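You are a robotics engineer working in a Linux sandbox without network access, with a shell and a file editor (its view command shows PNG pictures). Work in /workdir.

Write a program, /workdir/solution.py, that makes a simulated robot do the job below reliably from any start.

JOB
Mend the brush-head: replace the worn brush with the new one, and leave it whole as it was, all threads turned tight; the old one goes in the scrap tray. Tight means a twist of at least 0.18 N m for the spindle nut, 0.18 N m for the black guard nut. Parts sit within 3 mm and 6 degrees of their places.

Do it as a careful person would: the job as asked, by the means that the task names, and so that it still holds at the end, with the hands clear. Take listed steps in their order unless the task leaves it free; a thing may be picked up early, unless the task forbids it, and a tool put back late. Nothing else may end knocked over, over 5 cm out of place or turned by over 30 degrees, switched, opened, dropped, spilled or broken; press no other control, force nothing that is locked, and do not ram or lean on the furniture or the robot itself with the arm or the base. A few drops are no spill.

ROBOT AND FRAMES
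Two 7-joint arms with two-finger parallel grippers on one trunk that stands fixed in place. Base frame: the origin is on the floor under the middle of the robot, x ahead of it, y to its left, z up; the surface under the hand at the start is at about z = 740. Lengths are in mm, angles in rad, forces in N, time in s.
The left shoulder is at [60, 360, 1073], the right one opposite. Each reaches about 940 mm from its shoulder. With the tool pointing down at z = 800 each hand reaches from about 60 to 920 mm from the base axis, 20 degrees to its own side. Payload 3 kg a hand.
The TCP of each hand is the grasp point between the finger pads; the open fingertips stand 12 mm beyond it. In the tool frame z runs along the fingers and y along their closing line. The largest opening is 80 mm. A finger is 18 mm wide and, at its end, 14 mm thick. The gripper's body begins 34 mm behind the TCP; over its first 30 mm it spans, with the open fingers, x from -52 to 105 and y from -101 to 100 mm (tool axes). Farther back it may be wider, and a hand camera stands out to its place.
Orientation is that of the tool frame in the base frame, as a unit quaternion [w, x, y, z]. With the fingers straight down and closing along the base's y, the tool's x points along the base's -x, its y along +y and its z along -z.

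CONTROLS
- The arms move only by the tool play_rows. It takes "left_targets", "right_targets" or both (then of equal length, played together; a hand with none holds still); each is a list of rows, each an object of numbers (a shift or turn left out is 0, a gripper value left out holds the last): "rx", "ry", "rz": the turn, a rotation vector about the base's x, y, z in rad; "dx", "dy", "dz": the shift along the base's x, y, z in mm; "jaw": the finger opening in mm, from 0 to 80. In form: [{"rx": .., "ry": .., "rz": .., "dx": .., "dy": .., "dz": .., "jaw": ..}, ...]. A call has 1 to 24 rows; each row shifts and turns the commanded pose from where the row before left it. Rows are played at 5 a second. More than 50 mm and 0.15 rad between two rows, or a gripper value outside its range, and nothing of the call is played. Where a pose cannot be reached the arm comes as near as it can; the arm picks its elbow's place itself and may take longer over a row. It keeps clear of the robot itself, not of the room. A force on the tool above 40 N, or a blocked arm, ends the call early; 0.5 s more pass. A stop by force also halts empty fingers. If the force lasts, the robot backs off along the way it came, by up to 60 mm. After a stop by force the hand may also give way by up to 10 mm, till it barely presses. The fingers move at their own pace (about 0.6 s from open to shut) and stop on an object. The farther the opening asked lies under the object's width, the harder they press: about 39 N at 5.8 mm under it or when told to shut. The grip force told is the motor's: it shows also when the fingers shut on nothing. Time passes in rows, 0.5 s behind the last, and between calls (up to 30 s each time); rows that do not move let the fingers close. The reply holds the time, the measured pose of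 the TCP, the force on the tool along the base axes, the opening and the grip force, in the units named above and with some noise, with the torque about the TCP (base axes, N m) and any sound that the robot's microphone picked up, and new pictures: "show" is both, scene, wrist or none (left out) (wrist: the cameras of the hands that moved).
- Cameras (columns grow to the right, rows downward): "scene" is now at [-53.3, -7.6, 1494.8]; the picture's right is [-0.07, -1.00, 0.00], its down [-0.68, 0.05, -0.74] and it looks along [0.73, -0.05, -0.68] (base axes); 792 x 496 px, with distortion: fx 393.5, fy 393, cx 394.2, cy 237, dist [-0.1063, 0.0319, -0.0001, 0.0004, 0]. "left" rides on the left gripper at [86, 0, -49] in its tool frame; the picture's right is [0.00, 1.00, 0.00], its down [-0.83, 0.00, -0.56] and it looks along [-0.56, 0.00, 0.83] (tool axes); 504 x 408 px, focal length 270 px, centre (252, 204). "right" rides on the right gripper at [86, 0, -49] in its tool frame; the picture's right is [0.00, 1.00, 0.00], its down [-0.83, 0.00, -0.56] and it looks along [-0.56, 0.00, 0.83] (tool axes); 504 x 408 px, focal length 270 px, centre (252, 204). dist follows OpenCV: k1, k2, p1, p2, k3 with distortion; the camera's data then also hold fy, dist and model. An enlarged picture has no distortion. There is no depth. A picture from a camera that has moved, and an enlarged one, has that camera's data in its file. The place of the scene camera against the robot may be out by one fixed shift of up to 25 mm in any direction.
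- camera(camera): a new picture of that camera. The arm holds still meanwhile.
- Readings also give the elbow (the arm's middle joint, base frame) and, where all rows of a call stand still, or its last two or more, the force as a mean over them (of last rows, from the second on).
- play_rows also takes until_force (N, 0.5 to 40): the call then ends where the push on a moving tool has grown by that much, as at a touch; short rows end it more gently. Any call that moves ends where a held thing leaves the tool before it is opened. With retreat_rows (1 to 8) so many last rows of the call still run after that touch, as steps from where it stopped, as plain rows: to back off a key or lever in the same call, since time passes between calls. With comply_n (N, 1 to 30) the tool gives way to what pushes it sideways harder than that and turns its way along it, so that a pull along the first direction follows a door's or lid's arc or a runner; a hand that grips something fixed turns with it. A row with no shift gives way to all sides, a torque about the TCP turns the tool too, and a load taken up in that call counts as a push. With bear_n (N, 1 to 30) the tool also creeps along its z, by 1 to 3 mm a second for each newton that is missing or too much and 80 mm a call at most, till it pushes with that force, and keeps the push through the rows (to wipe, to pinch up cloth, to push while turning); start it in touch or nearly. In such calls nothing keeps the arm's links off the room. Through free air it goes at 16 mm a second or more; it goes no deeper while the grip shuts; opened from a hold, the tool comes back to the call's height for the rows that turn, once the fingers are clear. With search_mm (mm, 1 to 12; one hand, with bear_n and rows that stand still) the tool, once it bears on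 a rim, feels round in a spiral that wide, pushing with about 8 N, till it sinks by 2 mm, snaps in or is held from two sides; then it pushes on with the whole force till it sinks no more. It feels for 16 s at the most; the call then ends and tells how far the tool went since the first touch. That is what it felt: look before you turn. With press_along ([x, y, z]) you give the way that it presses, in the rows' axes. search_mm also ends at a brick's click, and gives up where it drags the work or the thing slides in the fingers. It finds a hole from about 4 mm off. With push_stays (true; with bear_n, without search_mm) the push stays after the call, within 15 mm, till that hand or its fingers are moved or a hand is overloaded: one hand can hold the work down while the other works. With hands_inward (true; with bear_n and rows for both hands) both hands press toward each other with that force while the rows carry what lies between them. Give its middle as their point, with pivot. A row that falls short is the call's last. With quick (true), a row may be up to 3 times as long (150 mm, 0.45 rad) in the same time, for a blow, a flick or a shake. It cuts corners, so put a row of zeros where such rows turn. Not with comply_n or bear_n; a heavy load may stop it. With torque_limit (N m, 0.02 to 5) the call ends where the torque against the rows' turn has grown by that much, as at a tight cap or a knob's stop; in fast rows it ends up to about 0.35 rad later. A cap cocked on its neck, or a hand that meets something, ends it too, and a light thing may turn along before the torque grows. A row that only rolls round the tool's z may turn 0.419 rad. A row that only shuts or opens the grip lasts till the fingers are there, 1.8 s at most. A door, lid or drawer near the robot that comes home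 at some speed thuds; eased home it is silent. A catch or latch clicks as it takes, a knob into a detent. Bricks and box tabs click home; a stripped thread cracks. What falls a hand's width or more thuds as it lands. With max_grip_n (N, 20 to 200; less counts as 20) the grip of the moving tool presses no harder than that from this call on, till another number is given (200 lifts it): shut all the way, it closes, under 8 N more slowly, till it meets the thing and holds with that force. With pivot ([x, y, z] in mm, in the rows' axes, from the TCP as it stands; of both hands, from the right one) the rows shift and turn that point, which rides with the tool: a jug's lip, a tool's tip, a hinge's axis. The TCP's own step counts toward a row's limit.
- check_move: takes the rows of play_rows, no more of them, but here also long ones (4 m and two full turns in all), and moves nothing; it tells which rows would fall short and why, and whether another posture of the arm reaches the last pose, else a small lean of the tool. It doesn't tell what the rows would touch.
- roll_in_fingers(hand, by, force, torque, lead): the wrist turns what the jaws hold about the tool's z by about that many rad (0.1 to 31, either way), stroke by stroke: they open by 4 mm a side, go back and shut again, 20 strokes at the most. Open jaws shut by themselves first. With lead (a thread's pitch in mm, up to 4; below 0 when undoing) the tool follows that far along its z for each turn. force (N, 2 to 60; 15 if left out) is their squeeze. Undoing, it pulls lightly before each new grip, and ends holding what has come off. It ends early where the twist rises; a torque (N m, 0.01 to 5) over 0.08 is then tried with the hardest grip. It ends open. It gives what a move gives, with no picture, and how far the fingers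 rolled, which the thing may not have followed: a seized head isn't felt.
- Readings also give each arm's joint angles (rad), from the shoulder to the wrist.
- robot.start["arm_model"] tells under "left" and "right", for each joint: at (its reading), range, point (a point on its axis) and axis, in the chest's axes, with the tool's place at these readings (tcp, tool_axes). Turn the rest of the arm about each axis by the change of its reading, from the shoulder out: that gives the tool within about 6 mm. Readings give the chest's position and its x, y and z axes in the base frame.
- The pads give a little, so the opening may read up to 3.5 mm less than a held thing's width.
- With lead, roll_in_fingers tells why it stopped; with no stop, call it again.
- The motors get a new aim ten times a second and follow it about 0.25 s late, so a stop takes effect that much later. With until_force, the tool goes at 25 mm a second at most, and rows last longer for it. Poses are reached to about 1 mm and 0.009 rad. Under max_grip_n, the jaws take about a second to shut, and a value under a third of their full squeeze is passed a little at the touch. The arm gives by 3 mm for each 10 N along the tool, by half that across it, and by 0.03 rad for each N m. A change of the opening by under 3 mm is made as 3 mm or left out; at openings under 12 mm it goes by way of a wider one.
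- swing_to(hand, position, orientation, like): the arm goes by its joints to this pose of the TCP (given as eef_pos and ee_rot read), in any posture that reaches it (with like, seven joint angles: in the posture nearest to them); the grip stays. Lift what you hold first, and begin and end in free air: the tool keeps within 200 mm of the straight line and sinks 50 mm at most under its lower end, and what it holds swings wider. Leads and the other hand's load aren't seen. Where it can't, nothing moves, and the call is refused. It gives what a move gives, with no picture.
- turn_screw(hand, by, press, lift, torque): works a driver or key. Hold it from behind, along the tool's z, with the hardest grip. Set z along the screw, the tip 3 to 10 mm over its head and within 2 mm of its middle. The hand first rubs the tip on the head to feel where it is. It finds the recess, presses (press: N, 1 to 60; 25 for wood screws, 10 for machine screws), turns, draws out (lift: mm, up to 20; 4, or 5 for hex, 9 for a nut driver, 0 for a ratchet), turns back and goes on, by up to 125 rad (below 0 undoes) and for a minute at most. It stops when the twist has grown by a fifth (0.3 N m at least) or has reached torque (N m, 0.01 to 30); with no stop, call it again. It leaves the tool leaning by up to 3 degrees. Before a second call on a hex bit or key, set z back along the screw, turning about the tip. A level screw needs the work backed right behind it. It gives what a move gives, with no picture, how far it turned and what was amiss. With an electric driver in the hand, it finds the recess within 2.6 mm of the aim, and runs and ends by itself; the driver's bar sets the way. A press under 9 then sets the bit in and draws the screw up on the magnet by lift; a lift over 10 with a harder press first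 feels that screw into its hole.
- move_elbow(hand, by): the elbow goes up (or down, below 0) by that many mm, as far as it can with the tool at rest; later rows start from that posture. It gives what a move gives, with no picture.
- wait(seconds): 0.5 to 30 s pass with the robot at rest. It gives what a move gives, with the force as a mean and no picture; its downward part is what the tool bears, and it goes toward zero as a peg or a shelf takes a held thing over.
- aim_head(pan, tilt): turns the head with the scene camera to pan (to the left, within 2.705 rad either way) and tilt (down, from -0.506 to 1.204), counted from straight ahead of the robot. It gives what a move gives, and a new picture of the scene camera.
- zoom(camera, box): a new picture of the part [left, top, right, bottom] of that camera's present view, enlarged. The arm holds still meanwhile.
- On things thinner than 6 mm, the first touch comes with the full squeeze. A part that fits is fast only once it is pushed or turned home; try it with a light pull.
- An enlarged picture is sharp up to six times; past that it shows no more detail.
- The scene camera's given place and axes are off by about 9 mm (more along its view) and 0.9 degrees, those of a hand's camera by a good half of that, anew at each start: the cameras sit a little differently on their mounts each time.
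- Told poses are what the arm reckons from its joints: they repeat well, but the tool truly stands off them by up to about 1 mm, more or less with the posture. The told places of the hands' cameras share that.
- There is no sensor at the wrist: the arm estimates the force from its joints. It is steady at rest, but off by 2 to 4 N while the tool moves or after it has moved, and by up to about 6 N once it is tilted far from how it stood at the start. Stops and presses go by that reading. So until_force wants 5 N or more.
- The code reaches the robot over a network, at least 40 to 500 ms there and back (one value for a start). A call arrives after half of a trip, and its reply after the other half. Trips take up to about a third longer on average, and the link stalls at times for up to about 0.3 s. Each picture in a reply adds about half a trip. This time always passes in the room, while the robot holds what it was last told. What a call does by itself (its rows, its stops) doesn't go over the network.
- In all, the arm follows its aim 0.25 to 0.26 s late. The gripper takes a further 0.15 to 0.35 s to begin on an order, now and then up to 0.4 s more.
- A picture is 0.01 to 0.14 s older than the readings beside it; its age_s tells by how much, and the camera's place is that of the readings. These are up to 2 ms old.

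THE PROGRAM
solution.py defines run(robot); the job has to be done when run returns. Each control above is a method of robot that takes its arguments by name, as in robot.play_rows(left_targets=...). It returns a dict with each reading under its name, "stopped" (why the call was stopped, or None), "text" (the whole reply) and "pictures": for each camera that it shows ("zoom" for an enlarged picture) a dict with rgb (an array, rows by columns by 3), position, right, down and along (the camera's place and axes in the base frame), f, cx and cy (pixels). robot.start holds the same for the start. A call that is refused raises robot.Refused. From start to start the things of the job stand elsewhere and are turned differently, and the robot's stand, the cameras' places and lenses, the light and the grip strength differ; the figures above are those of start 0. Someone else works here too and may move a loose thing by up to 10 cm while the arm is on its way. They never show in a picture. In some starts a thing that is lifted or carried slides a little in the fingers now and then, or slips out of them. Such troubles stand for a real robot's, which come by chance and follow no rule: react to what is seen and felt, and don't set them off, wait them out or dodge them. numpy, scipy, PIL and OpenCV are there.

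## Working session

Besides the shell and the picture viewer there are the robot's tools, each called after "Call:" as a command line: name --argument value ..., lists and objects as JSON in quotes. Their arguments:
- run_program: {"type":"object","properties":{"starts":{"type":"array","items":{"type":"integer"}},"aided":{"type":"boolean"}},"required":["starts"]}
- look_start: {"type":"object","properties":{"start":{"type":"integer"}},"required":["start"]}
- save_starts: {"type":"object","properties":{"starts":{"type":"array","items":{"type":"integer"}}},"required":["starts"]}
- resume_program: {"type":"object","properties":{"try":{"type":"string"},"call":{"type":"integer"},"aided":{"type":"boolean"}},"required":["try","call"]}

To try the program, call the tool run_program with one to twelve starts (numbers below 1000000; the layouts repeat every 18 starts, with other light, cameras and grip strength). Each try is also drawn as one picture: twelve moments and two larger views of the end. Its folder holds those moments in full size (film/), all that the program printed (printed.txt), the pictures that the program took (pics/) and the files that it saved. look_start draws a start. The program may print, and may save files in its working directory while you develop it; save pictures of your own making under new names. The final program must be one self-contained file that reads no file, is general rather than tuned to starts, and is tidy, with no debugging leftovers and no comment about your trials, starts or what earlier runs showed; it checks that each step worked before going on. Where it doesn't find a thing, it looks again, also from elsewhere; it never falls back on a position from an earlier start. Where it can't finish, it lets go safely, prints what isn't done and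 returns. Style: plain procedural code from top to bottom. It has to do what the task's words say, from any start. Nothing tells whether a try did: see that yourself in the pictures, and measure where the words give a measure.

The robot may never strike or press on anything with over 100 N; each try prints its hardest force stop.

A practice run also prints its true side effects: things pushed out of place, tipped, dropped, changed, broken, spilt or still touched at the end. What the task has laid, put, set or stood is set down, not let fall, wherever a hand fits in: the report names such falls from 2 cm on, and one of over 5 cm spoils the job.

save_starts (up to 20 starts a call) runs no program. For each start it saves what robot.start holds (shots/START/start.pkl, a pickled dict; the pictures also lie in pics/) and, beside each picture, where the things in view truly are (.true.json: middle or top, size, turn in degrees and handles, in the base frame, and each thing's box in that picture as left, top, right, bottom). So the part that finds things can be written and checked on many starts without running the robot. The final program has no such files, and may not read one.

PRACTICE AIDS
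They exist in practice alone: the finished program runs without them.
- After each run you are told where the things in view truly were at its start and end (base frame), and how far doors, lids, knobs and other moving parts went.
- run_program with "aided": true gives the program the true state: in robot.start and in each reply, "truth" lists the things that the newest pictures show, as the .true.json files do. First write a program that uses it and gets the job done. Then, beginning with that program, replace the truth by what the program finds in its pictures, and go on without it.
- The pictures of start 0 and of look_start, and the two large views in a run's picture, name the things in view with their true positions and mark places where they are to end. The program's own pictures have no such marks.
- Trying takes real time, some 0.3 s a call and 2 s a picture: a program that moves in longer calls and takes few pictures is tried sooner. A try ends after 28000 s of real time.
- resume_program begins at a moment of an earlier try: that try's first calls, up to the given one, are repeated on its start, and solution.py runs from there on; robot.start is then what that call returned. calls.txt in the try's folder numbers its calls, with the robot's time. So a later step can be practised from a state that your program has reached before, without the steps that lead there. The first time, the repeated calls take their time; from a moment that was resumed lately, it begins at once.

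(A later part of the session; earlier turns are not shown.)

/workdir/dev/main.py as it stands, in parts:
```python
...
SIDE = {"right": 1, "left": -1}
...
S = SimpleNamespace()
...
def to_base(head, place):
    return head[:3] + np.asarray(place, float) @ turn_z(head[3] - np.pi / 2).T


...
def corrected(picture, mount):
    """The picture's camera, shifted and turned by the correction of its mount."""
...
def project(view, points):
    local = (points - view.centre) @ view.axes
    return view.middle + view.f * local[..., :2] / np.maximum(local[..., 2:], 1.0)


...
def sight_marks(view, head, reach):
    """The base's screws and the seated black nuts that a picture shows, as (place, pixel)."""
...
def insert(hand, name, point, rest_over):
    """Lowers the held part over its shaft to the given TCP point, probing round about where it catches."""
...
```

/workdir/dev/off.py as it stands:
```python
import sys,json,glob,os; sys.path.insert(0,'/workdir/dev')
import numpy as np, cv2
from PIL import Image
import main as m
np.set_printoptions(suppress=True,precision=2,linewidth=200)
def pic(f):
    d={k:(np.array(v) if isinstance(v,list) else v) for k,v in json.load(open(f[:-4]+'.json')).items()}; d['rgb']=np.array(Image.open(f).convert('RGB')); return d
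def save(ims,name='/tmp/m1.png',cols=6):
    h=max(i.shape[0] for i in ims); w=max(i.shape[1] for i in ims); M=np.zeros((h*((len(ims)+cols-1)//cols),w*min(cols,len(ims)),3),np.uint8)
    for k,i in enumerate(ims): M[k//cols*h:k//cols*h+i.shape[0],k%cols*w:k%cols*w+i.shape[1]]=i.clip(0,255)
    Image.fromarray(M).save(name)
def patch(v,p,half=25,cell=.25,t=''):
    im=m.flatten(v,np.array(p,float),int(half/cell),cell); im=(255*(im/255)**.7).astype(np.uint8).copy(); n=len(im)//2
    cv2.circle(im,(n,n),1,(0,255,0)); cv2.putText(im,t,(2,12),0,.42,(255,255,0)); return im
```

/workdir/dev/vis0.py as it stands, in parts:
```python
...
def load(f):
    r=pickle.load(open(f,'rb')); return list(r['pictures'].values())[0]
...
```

Call:
run_program --starts '[11,4,7,1,12,15]' --aided true

```text
start 11: the program ran to its end; ended at 154 s after 87 calls; force stops 0; side effects: none; picture: runs/014_start11/film.png
truly, at the start (base frame, mm): new brush middle [758.0, 248.0, 766.0], turned -128.0 degrees; green brush middle [783.0, 45.0, 840.0], turned -78.0 degrees; steel flange middle [783.0, 45.0, 859.0], turned -78.0 degrees; brush guard middle [783.0, 45.0, 891.0], turned -78.0 degrees; spindle nut middle [783.0, 45.0, 872.0], turned -78.0 degrees; black guard nut middle [766.0, 121.0, 897.0], turned -78.0 degrees; black guard nut middle [799.0, -31.0, 897.0], turned -78.0 degrees; worn brush middle [783.0, 45.0, 800.0], turned -78.0 degrees; scrap tray top [916.0, -212.0, 756.0], turned -78.0 degrees
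truly, at the end (base frame, mm): new brush middle [758.0, 248.0, 766.0], turned -128.0 degrees; green brush middle [783.0, 45.0, 840.0], turned -78.0 degrees; steel flange middle [783.0, 45.0, 859.0], turned -78.0 degrees; brush guard middle [783.0, 45.0, 891.0], turned -78.0 degrees; spindle nut middle [783.0, 45.0, 872.0], turned -78.0 degrees; black guard nut middle [555.0, 128.0, 747.0], turned 35.0 degrees; black guard nut middle [799.0, -31.0, 897.0], turned -78.0 degrees; worn brush middle [783.0, 45.0, 800.0], turned -78.0 degrees; scrap tray top [916.0, -212.0, 756.0], turned -78.0 degrees
1.  1.  0.4 0.5 0.4 0.4 0.3 0.6]
[20|17] cal [5, 3, 4, 3, 3, 4] [782.03  45.1  739.42   0.22] [ 1.94 -0.38  5.97  0.13  4.81 11.84] [0.1 0.2 1.3 0.2 0.4 0.4 0.4 0.3 1.6 1.5 1.  1.3 0.4 0.3 0.5 0.4 0.5 0.5 0.4 0.  0.5 0.3]
[20|17] CAL left [5, 3, 4, 3, 3, 4] [782.02  45.1  739.42   0.22] 12.33 [ 1.94 -0.38  5.97  0.13  4.82 11.9 ] [0.1 0.2 1.3 0.2 0.4 0.4 0.4 0.3 1.6 1.5 1.  1.3 0.4 0.2 0.5 0.4 0.5 0.5 0.4 0.  0.5 0.3] [([783.0, 45.0, 891.0], -78.0, 0), ([766.0, 121.0, 897.0], -78.0, 0), ([799.0, -31.0, 897.0], -78.0, 0)]
[29|20] cal [4] [776.79  39.39 742.92   0.21] [ 0.68  2.56 -4.3   4.56  0.3  -0.91] [0.2 0.1 0.1 0. ]
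[30|22] cal [4, 5] [774.05  34.94 743.16   0.21] [-1.85 -1.27 -6.75  1.62 -3.7   1.6 ] [0.2 0.1 0.6 0.4 0.5 1.  0.4 0.2 0.2]
[32|24] cal [4, 5, 3] [783.06  45.32 742.25   0.2 ] [ 6.73  6.99  0.19  0.53 -5.48  4.42] [0.2 0.1 0.9 0.5 0.5 1.  0.6 0.  0.2 1.  0.3 0.2]
[34|26] cal [4, 5, 3, 3] [782.17  44.61 742.05   0.22] [  4.1    6.78   0.31   1.85   5.38 -11.56] [0.5 0.6 1.1 1.1 0.3 1.3 0.4 0.4 0.2 0.2 0.6 1.4 0.1 0.3 0.3]
[37|28] cal [4, 5, 3, 3, 3] [782.22  44.62 740.09   0.22] [  4.3    5.62   1.9    1.5    4.41 -11.22] [0.5 0.5 1.1 1.  0.3 1.3 0.4 0.5 0.2 0.2 0.7 1.3 0.1 0.3 0.5 0.2 0.2 0.4]
[38|30] cal [4, 5, 3, 3, 3, 3] [782.26  44.62 740.35   0.22] [  4.38   5.73   1.71   1.33   3.96 -10.33] [0.5 0.5 1.  1.  0.4 1.3 0.4 0.5 0.2 0.2 0.7 1.3 0.1 0.4 0.6 0.3 0.  0.5 0.3 0.6 0.2]
[38|30] CAL right [4, 5, 4, 3, 3, 3] [782.27  44.61 740.29   0.22] 12.63 [  4.39   5.68   1.75   1.14   3.96 -10.39] [0.5 0.5 1.1 1.  0.3 1.2 0.4 0.4 0.3 1.3 0.2 0.7 1.3 0.1 0.5 0.6 0.2 0.  0.5 0.3 0.6 0.2] [([783.0, 45.0, 891.0], -78.0, 0), ([766.0, 121.0, 897.0], -78.0, 0), ([799.0, -31.0, 897.0], -78.0, 0)]
[43|32] tray [278.1   68.87  37.  ] (69.3316879272461, 65.58402252197266)
[49|35] survey new brush [(0.5, array([-202.07,   26.48,   28.  ])), (0.65, array([-203.82,   18.08,   40.  ]))] [([758.0, 248.0, 766.0], -128.0, 0)]
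[49|35] ===== take_off left nut
[52|37] refresh left [ 0.28 -0.06  0.   -0.  ] [(-90.0, -40.7, 43.0), (90.0, -40.7, 43.0), (-78.0, 0, 164)] [0.2 0.1 0.1]
[59|41] gripped left nut 26.2 [ 0.56 -0.05  0.68] [([783.0, 45.0, 872.0], -78.0, 0), ([766.0, 121.0, 897.0], -78.0, 0), ([799.0, -31.0, 897.0], -78.0, 0)]
[117|67] pull 0.0 [  0.8  -0.4 -11.3]
[129|73] pull 0.0 [ 3.1 -2.  -8.4]
[139|79] pull 3.800000000000068 [-0.2  0.6 -1.3]
[139|79] free after 6.75
[148|84] set down left nut [ 0.83 -0.37  3.68]
The brush-head is mended.
[154|87] END

start 4: the program ran to its end; ended at 160 s after 88 calls; force stops 0; side effects: none; picture: runs/014_start4/film.png
truly, at the start (base frame, mm): new brush middle [762.0, 113.0, 766.0], turned 149.0 degrees; green brush middle [691.0, -112.0, 840.0], turned -100.0 degrees; steel flange middle [691.0, -112.0, 859.0], turned -100.0 degrees; brush guard middle [691.0, -112.0, 891.0], turned -100.0 degrees; spindle nut middle [691.0, -112.0, 872.0], turned -100.0 degrees; black guard nut middle [704.0, -35.0, 897.0], turned -100.0 degrees; black guard nut middle [678.0, -188.0, 897.0], turned -100.0 degrees; worn brush middle [691.0, -112.0, 800.0], turned -100.0 degrees; scrap tray top [718.0, -400.0, 756.0], turned -100.0 degrees; polisher gearbox middle [691.0, -112.0, 826.0], turned -100.0 degrees; polisher kit board middle [696.0, -112.0, 751.0], turned -100.0 degrees
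truly, at the end (base frame, mm): new brush middle [762.0, 113.0, 766.0], turned 149.0 degrees; green brush middle [691.0, -111.0, 840.0], turned -100.0 degrees; steel flange middle [691.0, -111.0, 859.0], turned -100.0 degrees; brush guard middle [691.0, -111.0, 891.0], turned -100.0 degrees; spindle nut middle [691.0, -111.0, 872.0], turned -100.0 degrees; black guard nut middle [511.0, 50.0, 747.0], turned 50.0 degrees; black guard nut middle [678.0, -188.0, 897.0], turned -100.0 degrees; worn brush middle [691.0, -111.0, 800.0], turned -100.0 degrees; scrap tray top [718.0, -400.0, 756.0], turned -100.0 degrees; scrap tray middle [718.0, -400.0, 764.0], turned -100.0 degrees
1 0. ]
[19|17] cal [5, 4, 4, 4, 3, 3] [ 690.89 -112.08  740.16   -0.17] [ 0.48  1.89 -9.92 -0.08 -7.71 -2.02] [0.3 1.4 0.3 0.6 0.4 0.5 0.7 0.4 0.3 1.1 0.6 0.2 0.8 0.3 0.3 0.2 0.6 0.2 0.3 0.3 0.6 0.3 0.8]
[19|17] CAL right [5, 4, 4, 4, 3, 3] [ 690.88 -112.09  740.16   -0.17] -9.64 [ 0.47  1.89 -9.93 -0.1  -7.67 -2.11] [0.3 1.4 0.3 0.6 0.4 0.5 0.7 0.4 0.3 1.1 0.6 0.2 0.8 0.3 0.3 0.2 0.6 0.2 0.3 0.3 0.6 0.3 0.8] [([691.0, -112.0, 891.0], -100.0, 0), ([704.0, -35.0, 897.0], -100.0, 0), ([678.0, -188.0, 897.0], -100.0, 0)]
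[29|20] cal [5] [ 689.96 -108.22  731.93   -0.16] [-0.3   0.51  4.01  6.27  5.4   3.91] [0.1 0.3 1.9 0.1 0. ]
[30|22] cal [5, 3] [ 689.71 -107.66  732.2    -0.17] [ 1.58  0.49  3.45  6.51 -0.32 11.93] [0.3 0.1 2.1 0.2 0.3 0.1 0.6 0. ]
[33|24] cal [5, 3, 4] [ 689.44 -112.19  732.47   -0.17] [-2.67  1.03  3.73  6.43 -1.6  12.79] [0.1 0.1 2.2 0.2 0.3 0.2 0.7 0.1 1.4 0.5 0.4 0.2]
[35|26] cal [5, 3, 4, 3] [ 689.68 -112.34  732.79   -0.17] [-2.5   1.23  3.85  5.94 -2.59 10.03] [0.1 0.2 2.2 0.4 0.3 0.5 0.7 0.4 1.2 0.8 0.3 0.1 0.1 0.4 0.4]
[37|28] cal [5, 3, 4, 3, 3] [ 689.89 -112.28  740.86   -0.17] [-2.85  5.78 -2.84  6.04 -0.29  6.49] [0.  0.1 2.2 0.5 0.4 0.5 0.7 0.3 1.3 0.7 0.5 0.1 0.3 0.5 0.3 0.4 0.2 0.3]
[39|30] cal [5, 3, 4, 3, 3, 3] [ 689.91 -112.27  740.81   -0.17] [-2.96  5.8  -2.81  6.27  0.32  6.07] [0.1 0.1 2.3 0.5 0.4 0.5 0.7 0.3 1.3 0.6 0.6 0.1 0.3 0.6 0.3 0.2 0.2 0.4 0.3 0.3 0.1]
[39|30] CAL left [4, 3, 4, 3, 3, 3] [ 689.94 -112.27  740.82   -0.16] -9.44 [-2.92  5.81 -2.81  6.4   0.09  5.9 ] [0.1 0.2 0.6 0.4 0.5 0.6 0.3 1.3 0.7 0.6 0.  0.3 0.6 0.3 0.2 0.2 0.4 0.3 0.4 0.2] [([691.0, -112.0, 891.0], -100.0, 0), ([704.0, -35.0, 897.0], -100.0, 0), ([678.0, -188.0, 897.0], -100.0, 0)]
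[47|33] tray [276.94  58.18  37.  ] (64.53911590576172, 59.127952575683594)
[52|36] survey new brush [(0.53, array([-232.22,   40.96,   28.  ])), (0.66, array([-232.5 ,   32.33,   40.  ]))] [([762.0, 113.0, 766.0], 149.0, 0)]
[52|36] ===== take_off left nut
[60|39] refresh right [0.52 0.24 0.   0.14] [(-90.0, -40.7, 43.0), (90.0, -40.7, 43.0), (-78.0, 0, 164)] [0.2 0.1 0.2]
[66|43] gripped left nut 27.1 [ 0.16 -0.47 -0.06] [([691.0, -111.0, 872.0], -100.0, 0), ([704.0, -34.0, 897.0], -100.0, 0), ([678.0, -188.0, 897.0], -100.0, 0)]
[124|69] pull 0.0 [-3.1  3.7 -8.2]
[134|75] pull 0.0 [-1.4  1.5 -7.6]
[145|81] pull 4.899999999999977 [ 0.1  0.9 -0.2]
[145|81] free after 6.75
[153|85] set down left nut [ 0.2  -0.74  1.84]
The brush-head is mended.
[160|88] END

start 7: the program ran to its end; ended at 155 s after 87 calls; force stops 0; side effects: none; picture: runs/014_start7/film.png
truly, at the start (base frame, mm): new brush middle [651.0, 370.0, 766.0], turned -140.0 degrees; green brush middle [625.0, 72.0, 840.0], turned -90.0 degrees; steel flange middle [625.0, 72.0, 859.0], turned -90.0 degrees; brush guard middle [625.0, 72.0, 891.0], turned -90.0 degrees; spindle nut middle [625.0, 72.0, 872.0], turned -90.0 degrees; black guard nut middle [626.0, 150.0, 897.0], turned -90.0 degrees; black guard nut middle [625.0, -6.0, 897.0], turned -90.0 degrees; worn brush middle [625.0, 72.0, 800.0], turned -90.0 degrees; scrap tray top [699.0, -208.0, 756.0], turned -90.0 degrees; scrap tray middle [699.0, -208.0, 764.0], turned -90.0 degrees; polisher gearbox middle [625.0, 72.0, 826.0], turned -90.0 degrees
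truly, at the end (base frame, mm): new brush middle [651.0, 370.0, 766.0], turned -140.0 degrees; green brush middle [626.0, 72.0, 840.0], turned -90.0 degrees; steel flange middle [626.0, 72.0, 859.0], turned -90.0 degrees; brush guard middle [626.0, 72.0, 891.0], turned -90.0 degrees; black guard nut middle [421.0, 201.0, 747.0], turned 23.0 degrees; black guard nut middle [625.0, -6.0, 897.0], turned -90.0 degrees; worn brush middle [626.0, 72.0, 800.0], turned -90.0 degrees; scrap tray top [699.0, -208.0, 756.0], turned -90.0 degrees
2.67 -16.19   8.47   2.06   3.33] [0.7 0.4 0.1 0.2 1.  0.7 0.4 1.3 1.  0.6 1.  0.3 0.2 0.3 0.4 0.2 0.4 0.6]
[18|17] cal [4, 3, 4, 4, 3, 3] [625.83  71.82 740.96  -0.  ] [  0.96   2.58 -16.21   8.14   1.65   4.09] [0.7 0.4 0.1 0.3 1.  0.7 0.5 1.3 1.1 0.7 1.  0.3 0.2 0.3 0.4 0.2 0.3 0.5 0.1 0.1 0.4]
[18|17] CAL left [4, 3, 4, 4, 3, 3] [625.83  71.82 740.95  -0.  ] -0.01 [  0.98   2.57 -16.2    8.09   1.59   4.05] [0.7 0.4 0.1 0.3 1.  0.7 0.5 1.3 1.1 0.7 1.  0.3 0.2 0.3 0.4 0.2 0.4 0.4 0.1 0.1 0.4] [([625.0, 72.0, 891.0], -90.0, 0), ([626.0, 150.0, 897.0], -90.0, 0), ([625.0, -6.0, 897.0], -90.0, 0)]
[27|20] cal [5] [629.6   71.08 730.22  -0.01] [-0.41 -0.9   8.41 -0.18 -0.76 -0.72] [0.3 1.7 0.3 0.  0.1]
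[28|22] cal [5, 3] [630.33  70.54 730.15  -0.01] [-0.37 -1.2   8.26 -2.88 -2.86  1.08] [0.3 1.6 0.4 0.6 0.5 0.9 0.3 0.1]
[30|24] cal [5, 3, 4] [626.3   71.2  730.55  -0.01] [ 0.29 -4.87  5.67 -5.13 -3.17  3.97] [0.2 1.7 0.3 0.7 0.5 0.7 0.8 0.1 1.4 0.3 0.2 0.9]
[32|26] cal [5, 3, 4, 3] [626.38  71.13 730.68  -0.01] [ 0.21 -4.92  5.66 -5.81 -3.16  3.53] [0.1 1.7 0.3 0.8 0.5 0.7 0.8 0.3 1.4 0.3 0.1 0.9 0.2 0.3 0.3]
[35|28] cal [5, 3, 4, 3, 3] [626.1   71.19 740.4   -0.01] [-0.3   0.56 -2.33 -5.67 -0.26 -0.31] [0.3 1.6 0.4 0.7 0.4 0.9 0.9 0.3 1.3 0.4 0.  0.8 0.3 0.3 0.2 0.2 0.2 0.1]
[36|30] cal [5, 3, 4, 3, 3, 3] [626.05  71.22 740.46  -0.01] [-0.49  0.49 -2.48 -6.26  0.85 -1.24] [0.4 1.5 0.4 0.8 0.3 0.9 0.9 0.5 1.2 0.5 0.1 0.7 0.4 0.4 0.2 0.2 0.1 0.1 0.7 0.3 0.7]
[36|30] CAL right [5, 3, 4, 3, 3, 3] [626.06  71.22 740.45  -0.01] -0.38 [-0.51  0.47 -2.47 -6.3   0.94 -1.2 ] [0.4 1.5 0.4 0.8 0.3 0.8 0.9 0.6 1.2 0.5 0.1 0.7 0.4 0.4 0.2 0.2 0.1 0.1 0.7 0.3 0.7] [([625.0, 72.0, 891.0], -90.0, 0), ([626.0, 150.0, 897.0], -90.0, 0), ([625.0, -6.0, 897.0], -90.0, 0)]
[42|32] tray [277.48  68.25  37.  ] (64.0, 66.0)
[48|35] survey new brush [(0.52, array([-299.81,   32.85,   28.  ])), (0.65, array([-297.51,   24.37,   40.  ]))] [([651.0, 370.0, 766.0], -140.0, 0)]
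[48|35] ===== take_off left nut
[51|37] refresh left [ 0.43 -0.19  0.    0.11] [(-90.0, -40.7, 43.0), (90.0, -40.7, 43.0), (-78.0, 0, 164)] [0.6 0.3 0.4]
[58|41] gripped left nut 25.4 [1.04 0.17 0.05] [([626.0, 150.0, 897.0], -90.0, 0), ([625.0, -6.0, 897.0], -90.0, 0)]
[117|67] pull 0.0 [-0.7 -2.8 -7.8]
[128|73] pull 0.10000000000002274 [ -2.   -2.1 -13.2]
[139|79] pull 3.900000000000091 [ 0.3 -0.8  0.2]
[139|79] free after 6.75
[149|84] set down left nut [0.1  0.23 3.25]
The brush-head is mended.
[155|87] END

start 1: the program ran to its end; ended at 193 s after 87 calls; force stops 0; side effects: none; picture: runs/014_start1/film.png
truly, at the start (base frame, mm): new brush middle [756.0, 250.0, 766.0], turned -7.0 degrees; green brush middle [762.0, 11.0, 840.0], turned -76.0 degrees; steel flange middle [762.0, 11.0, 859.0], turned -76.0 degrees; brush guard middle [762.0, 11.0, 891.0], turned -76.0 degrees; spindle nut middle [762.0, 11.0, 872.0], turned -76.0 degrees; black guard nut middle [743.0, 87.0, 897.0], turned -76.0 degrees; black guard nut middle [780.0, -65.0, 897.0], turned -76.0 degrees; worn brush middle [762.0, 11.0, 800.0], turned -76.0 degrees; scrap tray top [901.0, -243.0, 756.0], turned -76.0 degrees; polisher gearbox middle [762.0, 11.0, 826.0], turned -76.0 degrees
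truly, at the end (base frame, mm): new brush middle [756.0, 250.0, 766.0], turned -7.0 degrees; green brush middle [762.0, 12.0, 840.0], turned -76.0 degrees; steel flange middle [762.0, 12.0, 859.0], turned -76.0 degrees; brush guard middle [762.0, 12.0, 891.0], turned -76.0 degrees; black guard nut middle [532.0, 87.0, 747.0], turned 37.0 degrees; black guard nut middle [781.0, -64.0, 897.0], turned -76.0 degrees; worn brush middle [762.0, 12.0, 800.0], turned -76.0 degrees; scrap tray top [901.0, -243.0, 756.0], turned -76.0 degrees
68] [0.5 1.  0.3 0.1 0.1 0.2 0.3 0.7 0.4 1.2 0.7 0.5 0.2 0.2 0.1 0.4 0.1 0.3 0.1]
[27|17] cal [5, 4, 4, 3, 3, 3] [761.65  11.14 740.45   0.24] [ 1.95  5.13 -4.25  2.35 -0.96  2.72] [0.5 1.  0.3 0.  0.1 0.3 0.4 0.6 0.4 1.2 0.7 0.6 0.3 0.1 0.1 0.4 0.1 0.2 0.3 0.3 0.3 0.3]
[27|17] CAL right [5, 4, 4, 3, 3, 3] [761.65  11.14 740.45   0.24] 13.92 [ 1.95  5.14 -4.25  2.36 -0.96  2.72] [0.5 1.  0.3 0.  0.1 0.3 0.4 0.6 0.4 1.2 0.7 0.6 0.3 0.1 0.1 0.4 0.1 0.2 0.3 0.3 0.3 0.3] [([762.0, 11.0, 891.0], -76.0, 0), ([743.0, 87.0, 897.0], -76.0, 0), ([780.0, -65.0, 897.0], -76.0, 0)]
[39|20] cal [5] [759.16   7.58 735.45   0.24] [ 0.5  -0.66  2.98  4.45  8.47  4.54] [0.5 0.4 1.2 0.3 0.1]
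[41|22] cal [5, 3] [761.87   6.82 735.41   0.24] [-2.49  0.36  3.95  2.13 14.7  -3.52] [0.5 0.4 1.1 0.8 0.4 0.5 1.2 0. ]
[44|24] cal [5, 3, 4] [762.2   11.12 735.29   0.25] [ 1.9   1.47  5.23  3.22 13.6  -5.59] [0.3 0.2 1.4 1.  0.4 0.7 1.1 0.  1.5 0.7 0.2 0.5]
[46|26] cal [5, 3, 4, 4] [762.23  11.15 735.53   0.25] [ 2.27  1.75  5.36  4.04 11.92 -5.05] [0.2 0.3 1.6 1.2 0.6 0.7 1.  0.1 1.4 0.8 0.3 0.1 0.3 0.1 0.3 0.4]
[50|28] cal [5, 3, 4, 4, 3] [761.99  11.02 740.59   0.24] [ 2.8   4.75  1.24  4.75  8.76 -0.54] [0.1 0.4 1.5 1.2 0.4 0.8 1.2 0.2 1.3 1.  0.3 0.2 0.3 0.2 0.3 0.3 0.3 0.4 0.4]
[52|30] cal [5, 3, 4, 4, 3, 3] [761.96  10.98 740.58   0.24] [2.89 4.76 1.2  4.8  8.2  0.16] [0.1 0.5 1.5 1.1 0.3 0.8 1.2 0.3 1.3 1.  0.3 0.1 0.3 0.2 0.4 0.3 0.4 0.2 0.3 0.2 0.2 0.8]
[52|30] CAL left [5, 3, 4, 4, 3, 3] [761.97  10.98 740.57   0.24] 13.8 [2.89 4.75 1.21 4.81 8.15 0.15] [0.1 0.5 1.5 1.2 0.3 0.8 1.2 0.3 1.2 1.  0.3 0.1 0.3 0.2 0.4 0.4 0.4 0.2 0.2 0.2 0.2 0.8] [([762.0, 11.0, 891.0], -76.0, 0), ([743.0, 87.0, 897.0], -76.0, 0), ([780.0, -65.0, 897.0], -76.0, 0)]
[61|33] tray [279.96  63.33  37.  ] (63.87705612182617, 64.08320617675781)
[68|36] survey new brush [(0.54, array([-232.71,   58.95,   28.  ])), (0.66, array([-233.18,   49.44,   40.  ]))] [([756.0, 250.0, 766.0], -7.0, 0)]
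[68|36] ===== take_off left nut
[71|38] refresh left [0.38 0.31 0.   0.23] [(-90.0, -40.7, 43.0), (90.0, -40.7, 43.0), (-78.0, 0, 164)] [0.4 0.2 0.6]
[81|42] gripped left nut 26.8 [ 0.49 -0.39 -0.17] [([743.0, 87.0, 897.0], -76.0, 0), ([780.0, -64.0, 897.0], -76.0, 0)]
[149|68] pull 0.09999999999990905 [ 1.8 -3.3 -9.4]
[162|74] pull 0.1999999999999318 [  0.2  -2.5 -12.3]
[176|80] pull 4.5 [ 1.  -0.3 -2.7]
[176|80] free after 6.75
[186|84] set down left nut [ 0.08 -0.54  2.53]
The brush-head is mended.
[193|87] END

start 12: the program ran to its end; ended at 164 s after 87 calls; force stops 0; side effects: none; picture: runs/014_start12/film.png
truly, at the start (base frame, mm): new brush middle [667.0, 386.0, 766.0], turned -147.0 degrees; green brush middle [704.0, 89.0, 840.0], turned -78.0 degrees; steel flange middle [704.0, 89.0, 859.0], turned -78.0 degrees; brush guard middle [704.0, 89.0, 891.0], turned -78.0 degrees; spindle nut middle [704.0, 89.0, 872.0], turned -78.0 degrees; black guard nut middle [689.0, 165.0, 897.0], turned -78.0 degrees; black guard nut middle [720.0, 12.0, 897.0], turned -78.0 degrees; worn brush middle [704.0, 89.0, 800.0], turned -78.0 degrees; scrap tray top [835.0, -170.0, 756.0], turned -78.0 degrees; brush-head leaflet middle [910.0, 377.0, 873.0], turned -78.0 degrees; polisher gearbox middle [704.0, 89.0, 826.0], turned -78.0 degrees; scrap tray middle [835.0, -170.0, 764.0], turned -78.0 degrees
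truly, at the end (base frame, mm): new brush middle [667.0, 386.0, 766.0], turned -147.0 degrees; green brush middle [704.0, 89.0, 840.0], turned -78.0 degrees; steel flange middle [704.0, 89.0, 859.0], turned -78.0 degrees; brush guard middle [704.0, 89.0, 891.0], turned -78.0 degrees; black guard nut middle [477.0, 174.0, 747.0], turned 34.0 degrees; black guard nut middle [720.0, 12.0, 897.0], turned -78.0 degrees; worn brush middle [704.0, 89.0, 800.0], turned -78.0 degrees; scrap tray top [835.0, -170.0, 756.0], turned -78.0 degrees
.7   9.87] [0.4 0.4 1.6 0.6 0.6 1.  1.7 1.1 2.6 0.9 0.7 1.  0.4 0.4 0.3 0.7 0.1 0.2 0.4 0.8]
[19|17] cal [5, 4, 4, 4, 3, 3] [704.59  88.57 739.97   0.2 ] [ 2.77  1.84 -6.26  7.15 -5.37  7.04] [0.7 1.1 1.8 0.7 1.4 0.5 0.6 0.9 0.8 0.5 1.  1.1 0.5 1.1 0.6 1.4 0.  0.1 0.7 0.6 0.5 0.7 0.5]
[19|17] CAL left [5, 4, 4, 4, 3, 3] [704.6   88.56 739.97   0.2 ] 11.65 [ 2.76  1.83 -6.27  7.13 -5.35  6.89] [0.7 1.1 1.8 0.7 1.4 0.5 0.6 0.9 0.7 0.5 1.  1.1 0.5 1.1 0.6 1.4 0.  0.1 0.7 0.6 0.5 0.7 0.5] [([704.0, 89.0, 891.0], -78.0, 0), ([689.0, 165.0, 897.0], -78.0, 0), ([720.0, 12.0, 897.0], -78.0, 0)]
[29|20] cal [4] [702.59  86.65 732.89   0.21] [-0.7   2.64 -2.21  5.19 -5.28 -3.37] [0.3 0.1 0.1 0. ]
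[31|22] cal [4, 3] [703.39  83.57 732.8    0.2 ] [-2.73  1.34 -2.56  0.88 -9.5  -2.48] [0.2 0.3 0.8 0.6 1.3 0.3 0.2]
[34|24] cal [4, 3, 4] [704.55  88.39 732.38   0.2 ] [ 1.85  2.36 -1.23 -0.94 -9.83 -1.93] [0.1 0.3 1.2 0.5 0.9 0.5 0.1 1.3 0.6 0.2 0.1]
[36|26] cal [4, 3, 4, 4] [704.66  88.59 732.11   0.2 ] [  2.06   2.46  -0.75  -0.09 -10.3    0.55] [0.2 0.3 1.1 0.5 0.9 0.8 0.3 1.3 0.7 0.3 0.1 0.3 0.2 0.6 0.2]
[38|28] cal [4, 3, 4, 4, 3] [704.48  88.6  739.54   0.2 ] [ 1.69  6.85 -6.82  0.98 -8.32 -1.88] [0.2 0.1 1.  0.5 1.1 0.7 0.4 1.2 0.9 0.6 0.2 0.2 0.2 0.5 0.3 0.4 0.2 0.4]
[40|30] cal [4, 3, 4, 4, 3, 3] [704.44  88.63 739.69   0.2 ] [ 1.54  6.83 -7.06  0.33 -7.4  -2.48] [0.3 0.1 0.9 0.5 1.1 0.7 0.5 1.1 0.9 0.4 0.3 0.3 0.2 0.7 0.3 0.6 0.4 0.  0.9 0.4 0.8]
[40|30] CAL right [4, 3, 4, 4, 3, 3] [704.44  88.63 739.69   0.2 ] 11.64 [ 1.53  6.83 -7.06  0.32 -7.36 -2.48] [0.3 0.1 1.  0.5 1.1 0.7 0.5 1.1 0.9 0.3 0.3 0.3 0.2 0.7 0.3 0.6 0.4 0.1 0.9 0.4 0.8] [([704.0, 89.0, 891.0], -78.0, 0), ([689.0, 165.0, 897.0], -78.0, 0), ([720.0, 12.0, 897.0], -78.0, 0)]
[45|32] tray [278.3   69.55  37.  ] (69.06619262695312, 65.38692474365234)
[51|35] survey new brush [(0.51, array([-300.3 ,   30.81,   28.  ])), (0.66, array([-298.01,   22.34,   40.  ]))] [([667.0, 386.0, 766.0], -147.0, 0)]
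[51|35] ===== take_off left nut
[54|37] refresh left [-0.39 -0.19  0.    0.09] [(-90.0, -40.7, 43.0), (90.0, -40.7, 43.0), (-78.0, 0, 164)] [0.6 0.  0.4]
[62|41] gripped left nut 26.0 [0.33 0.25 0.13] [([688.0, 165.0, 897.0], -78.0, 0), ([720.0, 12.0, 897.0], -78.0, 0)]
[125|67] pull 0.0 [  0.4   0.  -10.4]
[136|73] pull 0.0 [  1.7  -0.8 -10.7]
[147|79] pull 3.6000000000000227 [ 0.4  1.1 -1.1]
[147|79] free after 6.75
[157|84] set down left nut [ 0.02 -0.54  3.43]
The brush-head is mended.
[163|87] END

start 15: the program ran to its end; ended at 152 s after 80 calls; force stops 0; side effects: none; picture: runs/014_start15/film.png
truly, at the start (base frame, mm): new brush middle [820.0, 251.0, 766.0], turned 123.0 degrees; green brush middle [710.0, 29.0, 840.0], turned -97.0 degrees; steel flange middle [710.0, 29.0, 859.0], turned -97.0 degrees; brush guard middle [710.0, 29.0, 891.0], turned -97.0 degrees; spindle nut middle [710.0, 29.0, 872.0], turned -97.0 degrees; black guard nut middle [720.0, 107.0, 897.0], turned -97.0 degrees; black guard nut middle [700.0, -48.0, 897.0], turned -97.0 degrees; worn brush middle [710.0, 29.0, 800.0], turned -97.0 degrees; scrap tray top [750.0, -258.0, 756.0], turned -97.0 degrees; scrap tray middle [750.0, -258.0, 764.0], turned -97.0 degrees
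truly, at the end (base frame, mm): new brush middle [820.0, 251.0, 766.0], turned 123.0 degrees; green brush middle [710.0, 30.0, 840.0], turned -97.0 degrees; steel flange middle [710.0, 30.0, 859.0], turned -97.0 degrees; brush guard middle [710.0, 30.0, 891.0], turned -97.0 degrees; spindle nut middle [710.0, 30.0, 872.0], turned -97.0 degrees; black guard nut middle [523.0, 182.0, 747.0], turned 105.0 degrees; black guard nut middle [701.0, -48.0, 897.0], turned -97.0 degrees; worn brush middle [710.0, 30.0, 800.0], turned -97.0 degrees; scrap tray top [750.0, -258.0, 756.0], turned -97.0 degrees
 0.4  0.   0.4 26.   0.3  0.1  0.3]
[23|17] cal [5, 3, 4, 3, 4, 4] [710.56  30.57 740.57  -0.12] [ 4.07 -2.77 13.41 -4.32 -3.23  9.56] [ 0.3  0.2  1.5  0.4  0.2  0.2  0.4  0.2  1.2  0.6  0.7  0.2  0.4  0.   0.4 25.9  0.3  0.3  0.2  0.2  0.1  0.3  0.6]
[23|17] CAL left [5, 3, 4, 3, 3, 4] [710.57  30.57 740.57  -0.12] -6.86 [ 4.02 -2.77 13.41 -4.3  -3.    9.29] [0.3 0.2 1.5 0.4 0.2 0.2 0.4 0.2 1.2 0.6 0.7 0.2 0.3 0.  0.4 0.2 0.3 0.2 0.2 0.2 0.3 0.5] [([710.0, 29.0, 891.0], -97.0, 0), ([720.0, 107.0, 897.0], -97.0, 0), ([700.0, -48.0, 897.0], -97.0, 0)]
[33|20] cal [5] [708.32  26.5  752.36  -0.12] [-0.01 -0.95 -2.19  2.51 15.83  7.46] [0.4 0.8 0.3 0.2 0.2]
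[35|22] cal [5, 4] [707.14  24.17 752.59  -0.12] [-2.67 -1.67 -2.9   3.06 16.77  7.23] [0.1 1.1 0.2 0.2 0.5 0.5 0.4 0.2 0.1]
[37|24] cal [5, 4, 4] [710.35  28.66 752.52  -0.12] [ 2.19 -0.01 -1.44  0.39 16.36  8.73] [0.3 0.8 0.3 0.2 0.4 0.7 0.6 0.4 0.2 1.1 0.8 0.5 0.6]
[39|26] cal [5, 4, 4, 3] [709.99  28.74 752.64  -0.12] [ 2.49 -0.27 -1.93 -0.17 15.55  6.73] [0.3 0.8 0.5 0.5 0.1 0.6 0.7 0.9 0.  1.5 0.6 0.4 0.2 0.3 0.1 0.4]
[42|28] cal [5, 4, 4, 3, 4] [710.15  28.69 740.31  -0.12] [ 2.88 -7.22  8.2  -0.4  13.48  9.21] [ 0.3  0.8  0.5  0.5  0.2  0.5  0.6  1.2  0.2  1.6  0.5  0.4  0.2  0.3  0.2  0.4  0.1 26.3  0.2  0.1]
[44|30] cal [5, 4, 4, 3, 4, 4] [710.23  28.7  740.56  -0.12] [ 2.99 -7.05  8.01 -0.36 12.98 10.36] [ 0.3  0.8  0.6  0.5  0.3  0.4  0.6  1.3  0.2  1.6  0.5  0.4  0.3  0.3  0.2  0.4  0.2 26.2  0.3  0.3  0.2  0.3  0.3  0.2]
[44|30] CAL right [5, 4, 4, 3, 3, 4] [710.22  28.7  740.57  -0.12] -7.14 [ 2.99 -7.04  8.   -0.3  12.93 10.38] [0.3 0.8 0.6 0.5 0.3 0.4 0.6 1.3 0.2 1.6 0.5 0.4 0.3 0.3 0.2 0.4 0.2 0.3 0.3 0.2 0.3 0.3 0.2] [([710.0, 29.0, 891.0], -97.0, 0), ([720.0, 107.0, 897.0], -97.0, 0), ([700.0, -48.0, 897.0], -97.0, 0)]
[49|32] tray [277.09  68.76  37.  ] (64.59534454345703, 69.309326171875)
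[55|35] survey new brush [(0.5, array([-233.54,   92.33,   28.  ])), (0.65, array([-233.99,   81.03,   40.  ]))] [([820.0, 251.0, 766.0], 123.0, 0)]
[55|35] ===== take_off left nut
[58|37] refresh left [ 0.53 -0.22  0.    0.03] [(-90.0, -40.7, 43.0), (-78.0, 0, 164)] [0. 0.]
[66|41] gripped left nut 26.2 [ 0.41  0.2  -0.27] [([720.0, 107.0, 897.0], -97.0, 0), ([700.0, -48.0, 897.0], -97.0, 0)]
[126|67] pull 0.09999999999990905 [ 1.9 -2.4 -8. ]
[137|73] pull 4.099999999999909 [-1.9 -0.6 -0.6]
[137|73] free after 6.0
[146|77] set down left nut [ 0.26 -0.55  2.93]
The brush-head is mended.
[152|80] END
```

```bash
cd /workdir; sed -n '30,200p' runs/014_start12/log.txt | cut -c1-260 | sed -n '6,20p;32,70p'
```

```text
[51.2|35] picture 15 {'camera': 'left'}
[54.3|36] l n=5  at [-77.87   0.33 211.03] e=[ 0.35 -0.06  1.03] yaw=12 lean=0 eR=[4. 0. 1.] F=[-2.5  0.7 -2.7] Tz=0.15 w=80.0 g=0.0 q=[-0.09  0.5   0.45  1.74 -0.26  0.96  0.67]  
[54.3|37] picture 16 {'camera': 'left'}
[58.5|38] l n=10  at [-78.     0.74 208.93] e=[ 0.25 -0.06 -1.07] yaw=-197 lean=0 eR=[ 0.  0. -2.] F=[-0.5  1.2 -1.9] Tz=0.03 w=33.6 g=0.0 q=[-0.55  0.76  1.04  1.71 -0.73  1.11 -2.72]  
[59.4|39] l n=1  at [-77.32  -0.42 188.93] e=[-0.27 -0.75 -0.07] yaw=-197 lean=0 eR=[ 0.  0. -2.] F=[-1.4  1.7 -1.3] Tz=0.14 w=33.6 g=0.0 q=[-0.53  0.78  1.01  1.72 -0.75  1.07 -2.71]  
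[61.1|40] l n=5 {'until_force': 6} at [-77.81   0.19 164.23] e=[ 0.23 -0.15  0.23] yaw=-197 lean=0 eR=[ 0.  0. -2.] F=[-0.7  0.  -1. ] Tz=0.21 w=33.6 g=0.0 q=[-0.51  0.81  0.98  1.73 -0.78  1.03 -2.69]  
[62.3|41] l n=1 {'max_grip_n': 40} at [-78.18   0.37 164.13] e=[0.33 0.25 0.13] yaw=-197 lean=0 eR=[0. 0. 0.] F=[-0.5  1.  -0.6] Tz=0.2 w=26.0 g=38.2 q=[-0.51  0.81  0.98  1.73 -0.78  1.03 -2.69]  
[66.1|42] l n=12  at [-78.     0.23 165.03] e=[0.23 0.05 0.28] yaw=73 lean=0 eR=[ 1. -2.  0.] F=[-0.6 -1.  -5.1] Tz=0.29 w=25.4 g=37.6 q=[ 0.12  0.53  0.2   1.78 -0.13  0.84  1.66]  
[68.5|43] l n=1  at [-78.06   0.45 165.43] e=[0.43 0.15 0.68] yaw=73 lean=0 eR=[ 1. -2.  0.] F=[-0.6 -0.4 -1. ] Tz=0.22 w=34.4 g=0.0 q=[ 0.12  0.53  0.2   1.78 -0.13  0.85  1.66]  
[71.9|44] l n=14  at [-78.02   0.64 165.43] e=[0.63 0.15 0.68] yaw=-197 lean=0 eR=[ 3.  6. -2.] F=[ 0.3  0.5 -2.6] Tz=0.08 w=34.4 g=0.1 q=[-0.51  0.82  0.98  1.72 -0.78  1.05 -2.7 ]  
[73.2|45] l n=1 {'max_grip_n': 40} at [-77.92   0.62 165.53] e=[0.63 0.05 0.78] yaw=-197 lean=0 eR=[ 3.  4. -2.] F=[-0.1  0.6 -1.9] Tz=0.07 w=25.4 g=38.4 q=[-0.51  0.81  0.98  1.72 -0.78  1.04 -2.69]  
[76.2|46] l n=12  at [-77.51   0.13 166.43] e=[ 0.23 -0.45  0.93] yaw=73 lean=0 eR=[3. 2. 0.] F=[ 0.4  0.5 -1.1] Tz=0.05 w=25.4 g=38.2 q=[ 0.14  0.53  0.18  1.77 -0.12  0.86  1.65]  
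[77.8|47] l n=1  at [-78.49   0.84 167.23] e=[0.73 0.65 1.73] yaw=73 lean=0 eR=[ 3.  2. -3.] F=[-0.6 -0.2 -1.4] Tz=0.08 w=34.4 g=0.1 q=[ 0.14  0.53  0.18  1.77 -0.12  0.86  1.65]  
[81.3|48] l n=14  at [-78.04   1.06 167.53] e=[1.03 0.25 2.03] yaw=-197 lean=0 eR=[ 2.  2. -4.] F=[1.6 0.6 0.5] Tz=0.09 w=34.4 g=0.1 q=[-0.51  0.81  0.97  1.73 -0.77  1.04 -2.7 ]  
[82.5|49] l n=1 {'max_grip_n': 40} at [-77.92   1.13 167.43] e=[1.13 0.15 1.93] yaw=-197 lean=0 eR=[ 2.  2. -2.] F=[1.5 0.4 0.4] Tz=0.09 w=25.2 g=38.1 q=[-0.51  0.81  0.97  1.73 -0.76  1.04 -2.7 ]  
[111.4|61] l n=1 {'max_grip_n': 40} at [-78.1    0.25 170.53] e=[0.23 0.15 2.78] yaw=-197 lean=0 eR=[4. 1. 0.] F=[-2.4  0.1 -1.7] Tz=0.27 w=25.2 g=38.1 q=[-0.48  0.77  0.94  1.73 -0.73  1.03 -2.72]  
[114.5|62] l n=12  at [-78.18   0.37 171.63] e=[0.33 0.25 3.13] yaw=73 lean=0 eR=[ 2. -3.  0.] F=[-2.4  1.9 -2.6] Tz=0.11 w=25.2 g=37.4 q=[ 0.17  0.52  0.15  1.78 -0.1   0.85  1.63]  
[115.8|63] l n=1  at [-78.2    0.27 171.63] e=[0.23 0.25 3.13] yaw=73 lean=0 eR=[ 2. -3.  0.] F=[-2.3  1.5 -3. ] Tz=0.13 w=34.2 g=0.0 q=[ 0.17  0.52  0.15  1.78 -0.1   0.85  1.63]  
[119.4|64] l n=14  at [-77.69   0.27 171.73] e=[ 0.33 -0.25  3.23] yaw=-197 lean=0 eR=[ 1.  4. -2.] F=[-1.4 -0.1 -1. ] Tz=0.04 w=34.2 g=0.0 q=[-0.48  0.77  0.93  1.73 -0.71  1.02 -2.73]  
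[120.8|65] l n=1 {'max_grip_n': 40} at [-78.06  -0.06 171.43] e=[-0.07  0.05  2.93] yaw=-197 lean=0 eR=[ 0.  2. -2.] F=[-0.6 -0.4 -1.6] Tz=0.05 w=25.2 g=38.0 q=[-0.48  0.76  0.93  1.74 -0.71  1.02 -2.73]  
[123.9|66] l n=12  at [-78.1    0.25 172.23] e=[0.23 0.15 2.98] yaw=73 lean=0 eR=[ 2. -3.  2.] F=[-1.6  0.7 -1.1] Tz=0.09 w=25.2 g=38.1 q=[ 0.18  0.51  0.14  1.78 -0.09  0.86  1.63]  
[124.8|67] l n=1  at [-78.28  -0.12 172.23] e=[-0.17  0.25 -1.52] yaw=73 lean=0 eR=[ 1. -2.  0.] F=[  0.4   0.  -10.4] Tz=0.11 w=25.2 g=37.9 q=[ 0.18  0.51  0.14  1.78 -0.09  0.86  1.63]  
[125.6|68] l n=1  at [-78.28  -0.12 172.23] e=[-0.17  0.25  2.98] yaw=73 lean=0 eR=[ 1. -2.  0.] F=[-2.8  1.3 -5.2] Tz=0.11 w=25.2 g=38.4 q=[ 0.18  0.51  0.14  1.78 -0.09  0.85  1.63]  
[127.1|69] l n=1  at [-78.2    0.27 172.73] e=[0.23 0.25 3.48] yaw=73 lean=0 eR=[ 1. -2.  0.] F=[-0.9  2.2 -1.3] Tz=0.01 w=34.2 g=0.0 q=[ 0.18  0.51  0.14  1.78 -0.09  0.86  1.63]  
[130.6|70] l n=14  at [-78.18  -0.14 172.73] e=[-0.17  0.15  3.48] yaw=-197 lean=0 eR=[ 2. -2. -4.] F=[-2.2  2.3 -0.3] Tz=0.15 w=34.2 g=0.1 q=[-0.47  0.75  0.92  1.74 -0.69  1.01 -2.74]  
[131.7|71] l n=1 {'max_grip_n': 40} at [-78.18  -0.14 172.73] e=[-0.17  0.15  3.48] yaw=-197 lean=0 eR=[ 2. -2. -2.] F=[-1.9  2.2 -0.7] Tz=0.12 w=25.2 g=38.2 q=[-0.47  0.75  0.92  1.74 -0.69  1.01 -2.73]  
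[134.8|72] l n=12  at [-77.97  -0.08 173.63] e=[-0.07 -0.05  3.63] yaw=73 lean=0 eR=[ 1. -2.  3.] F=[ 1.2  1.1 -0.4] Tz=0.01 w=25.2 g=37.8 q=[ 0.19  0.51  0.12  1.78 -0.08  0.86  1.62]  
[135.7|73] l n=1  at [-77.99  -0.18 173.63] e=[-0.17 -0.05 -0.87] yaw=73 lean=0 eR=[ 1. -2.  0.] F=[  1.7  -0.8 -10.7] Tz=0.07 w=25.2 g=37.4 q=[ 0.19  0.51  0.12  1.78 -0.08  0.86  1.62]  
[136.5|74] l n=1  at [-78.08   0.35 173.63] e=[0.33 0.15 3.63] yaw=73 lean=0 eR=[ 1. -2.  0.] F=[-1.2  0.8 -3.9] Tz=0.02 w=25.2 g=37.8 q=[ 0.19  0.51  0.12  1.77 -0.08  0.86  1.62]  
[138.8|75] l n=1  at [-78.06   0.45 173.73] e=[0.43 0.15 3.73] yaw=73 lean=0 eR=[ 1. -2.  0.] F=[ 1.4  0.6 -0.4] Tz=0.04 w=34.2 g=0.1 q=[ 0.19  0.51  0.12  1.77 -0.08  0.86  1.62]  
[142.2|76] l n=14  at [-77.82   0.6  174.13] e=[ 0.63 -0.05  4.13] yaw=-197 lean=0 eR=[ 4. -3. -2.] F=[-3.   0.1 -3.1] Tz=0.24 w=34.2 g=0.0 q=[-0.46  0.74  0.9   1.74 -0.68  1.01 -2.74]  
[143.3|77] l n=1 {'max_grip_n': 40} at [-77.82   0.6  174.13] e=[ 0.63 -0.05  4.13] yaw=-197 lean=0 eR=[ 4. -3. -2.] F=[-2.4  0.5 -3.4] Tz=0.22 w=25.2 g=37.7 q=[-0.46  0.74  0.9   1.74 -0.68  1.01 -2.74]  
[146.4|78] l n=12  at [-77.73   0.07 174.63] e=[ 0.13 -0.25  4.63] yaw=73 lean=0 eR=[ 5.  4. -3.] F=[-2.  -0.1  0. ] Tz=0.08 w=25.2 g=38.2 q=[ 0.23  0.51  0.09  1.77 -0.06  0.87  1.61]  
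[147.3|79] l n=1  at [-78.2    0.27 178.23] e=[0.23 0.25 3.73] yaw=73 lean=0 eR=[ 0.  3. -3.] F=[ 0.4  1.1 -1.1] Tz=-0.05 w=25.2 g=38.1 q=[ 0.22  0.5   0.09  1.77 -0.06  0.87  1.6 ]  
[148.6|80] l n=3  at [-78.55   0.04 213.93] e=[-0.07  0.55  3.93] yaw=73 lean=0 eR=[ 2.  4. -3.] F=[ 2.   1.4 -4.2] Tz=0.08 w=25.2 g=38.1 q=[ 0.22  0.45  0.09  1.75 -0.05  0.94  1.6 ]  
[152.4|81] l n=10  at [-129.09 -204.76  209.63] e=[ 0.42 -0.84 -0.37] yaw=-78 lean=0 eR=[0. 0. 4.] F=[ 1.   0.5 -2.2] Tz=0.1 w=25.2 g=38.6 q=[ 0.3  -0.08  0.12  2.51  0.01  0.71 -0.95]  
[154.2|82] l n=6  at [-130.34 -204.4    34.33] e=[0.52 0.46 0.33] yaw=-78 lean=0 eR=[ 0. -3.  4.] F=[-0.8 -1.2 -0.9] Tz=0.16 w=25.2 g=38.2 q=[ 0.32  0.39  0.07  2.51 -0.12  0.24 -0.86]  
[155.9|83] l n=6 {'until_force': 6} at [-129.6  -205.27   17.43] e=[-0.18 -0.44 11.43] yaw=-78 lean=0 eR=[0. 0. 4.] F=[-0.5  0.8  0.1] Tz=0.23 w=25.2 g=37.9 q=[ 0.34  0.44  0.06  2.49 -0.13  0.21 -0.85] stopped in row 5 (left hand): the force on the tool chang
[157.1|84] l n=3 {'until_force': 8} at [-129.46 -205.1    17.43] e=[ 0.02 -0.54 11.43] yaw=-78 lean=0 eR=[ 3.  0. -0.] F=[ 0.9  0.8 -0.7] Tz=0.24 w=25.2 g=37.2 q=[ 0.34  0.44  0.06  2.49 -0.13  0.21 -0.84] stopped in row 2 (left hand): the force on the tool ch
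[158.7|85] l n=1  at [-129.46 -205.1    17.43] e=[0. 0. 0.] yaw=-78 lean=0 eR=[-3. -0.  0.] F=[ 1.1  0.7 -1.8] Tz=0.24 w=38.2 g=0.0 q=[ 0.33  0.44  0.06  2.49 -0.13  0.21 -0.84]  
```

```bash
cd /workdir; cat > dev/cal2.py <<'E'
import sys,re,pickle; sys.path.insert(0,'dev')
from off import *
from scipy.optimize import least_squares
sets=[]; ims=[]
m.S.seated=set(m.PARTS)
for run in sorted(glob.glob('runs/014_start*')):
    for l in open(run+'/printed.txt'):
        g=re.match(r'\[\d+\|(\d+)\] CAL (\w+) \[.*?\] \[(.*?)\] (\S+) \[(.*?)\]',l)
        if not g: continue
        c=int(g[1]); h=g[2]; head=np.array(g[3].split(),float); head[3]=np.radians(float(g[4])); mt=np.array(g[5].split(),float)*[1,1,1,.001,.001,.001]
        P=[pic(f'{run}/pics/{k:03d}_{h}.png') for k in range(c-10,c+1,2)]
        seen=[m.sight_marks(m.corrected(p,mt),head,3) for p in P]
        sets.append((run,h,head,mt,P,seen))
        for i,(p,s) in enumerate(zip(P,seen)):
            v=m.corrected(p,mt)
            for pl,px in s:
                e=m.project(v,m.to_base(head,pl))-px
                if np.linalg.norm(e)>1: ims.append(patch(v,m.to_base(head,pl),10,.15,f'v{i} {pl[0]*m.SIDE[h]:.0f},{pl[1]:.0f} {np.linalg.norm(e):.1f}'))
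save(ims,cols=12)
pickle.dump(sets,open('/tmp/sets.pkl','wb'))
E
python dev/cal2.py; cat > /tmp/q.py <<'E'
import sys,pickle; sys.path.insert(0,'dev')
from off import *
from scipy.optimize import least_squares
sets=pickle.load(open('/tmp/sets.pkl','rb'))
def geo(pl,g): 
    return (np.sign(pl[0])*(90+g[0]),np.sign(pl[1])*(40.7+g[1]),43+g[2]) if pl[2]<100 else (pl[0],0,164)
def res(x,detail=False):
    out=[];tags=[]
    for k,(run,h,head,mt,P,seen) in enumerate(sets):
        d=x[4+10*k:14+10*k]; hd=head+d[:4]*[1,1,1,.01]; mm=mt+d[4:]*[1,1,1,.005,.005,.005]
        for i,(p,s) in enumerate(zip(P,seen)):
            v=m.corrected(p,mm); v.f*=1+x[3]/100*FREEF
            for pl,px in s: out.append(m.project(v,m.to_base(hd,geo(pl,x)))-px); tags.append((i,pl[0]*m.SIDE[h],pl[1]))
    return (np.array(out),tags) if detail else np.r_[np.ravel(out),x*.01]
sp=np.zeros((len(res(np.zeros(4+10*len(sets)))) if (FREEF:=0)==0 else 0,4+10*len(sets)),int); sp[:,:4]=1; r=0
for k,s in enumerate(sets):
    n=2*sum(map(len,s[5])); sp[r:r+n,4+10*k:14+10*k]=1; r+=n
sp[r:]=np.eye(sp.shape[1])
for FREEF in (0,1):
    x=least_squares(res,np.zeros(4+10*len(sets)),loss='soft_l1',f_scale=.4,jac_sparsity=sp,max_nfev=60).x
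    e,t=res(x,True); print(x[:4],np.sqrt((e**2).sum(1).mean()))
    if not FREEF:
      for tg in sorted(set(t)):
        i=[k for k,a in enumerate(t) if a==tg]; print(tg,len(i),np.linalg.norm(e[i],axis=1).mean().round(2),end=' | ')
    print(x[4:].reshape(-1,10)[:,:3].T)
E
python /tmp/q.py
```

```text
Traceback (most recent call last):
  File "/workdir/dev/cal2.py", line 11, in <module>
    P=[pic(f'{run}/pics/{k:03d}_{h}.png') for k in range(c-10,c+1,2)]
       ~~~^^^^^^^^^^^^^^^^^^^^^^^^^^^^^^^
  File "/workdir/dev/off.py", line 7, in pic
    d={k:(np.array(v) if isinstance(v,list) else v) for k,v in json.load(open(f[:-4]+'.json')).items()}; d['rgb']=np.array(Image.open(f).convert('RGB')); return d
                                                                         ~~~~^^^^^^^^^^^^^^^^
FileNotFoundError: [Errno 2] No such file or directory: 'runs/014_start1/pics/007_right.json'
Traceback (most recent call last):
  File "/tmp/q.py", line 4, in <module>
    sets=pickle.load(open('/tmp/sets.pkl','rb'))
                     ~~~~^^^^^^^^^^^^^^^^^^^^^^
FileNotFoundError: [Errno 2] No such file or directory: '/tmp/sets.pkl'
```

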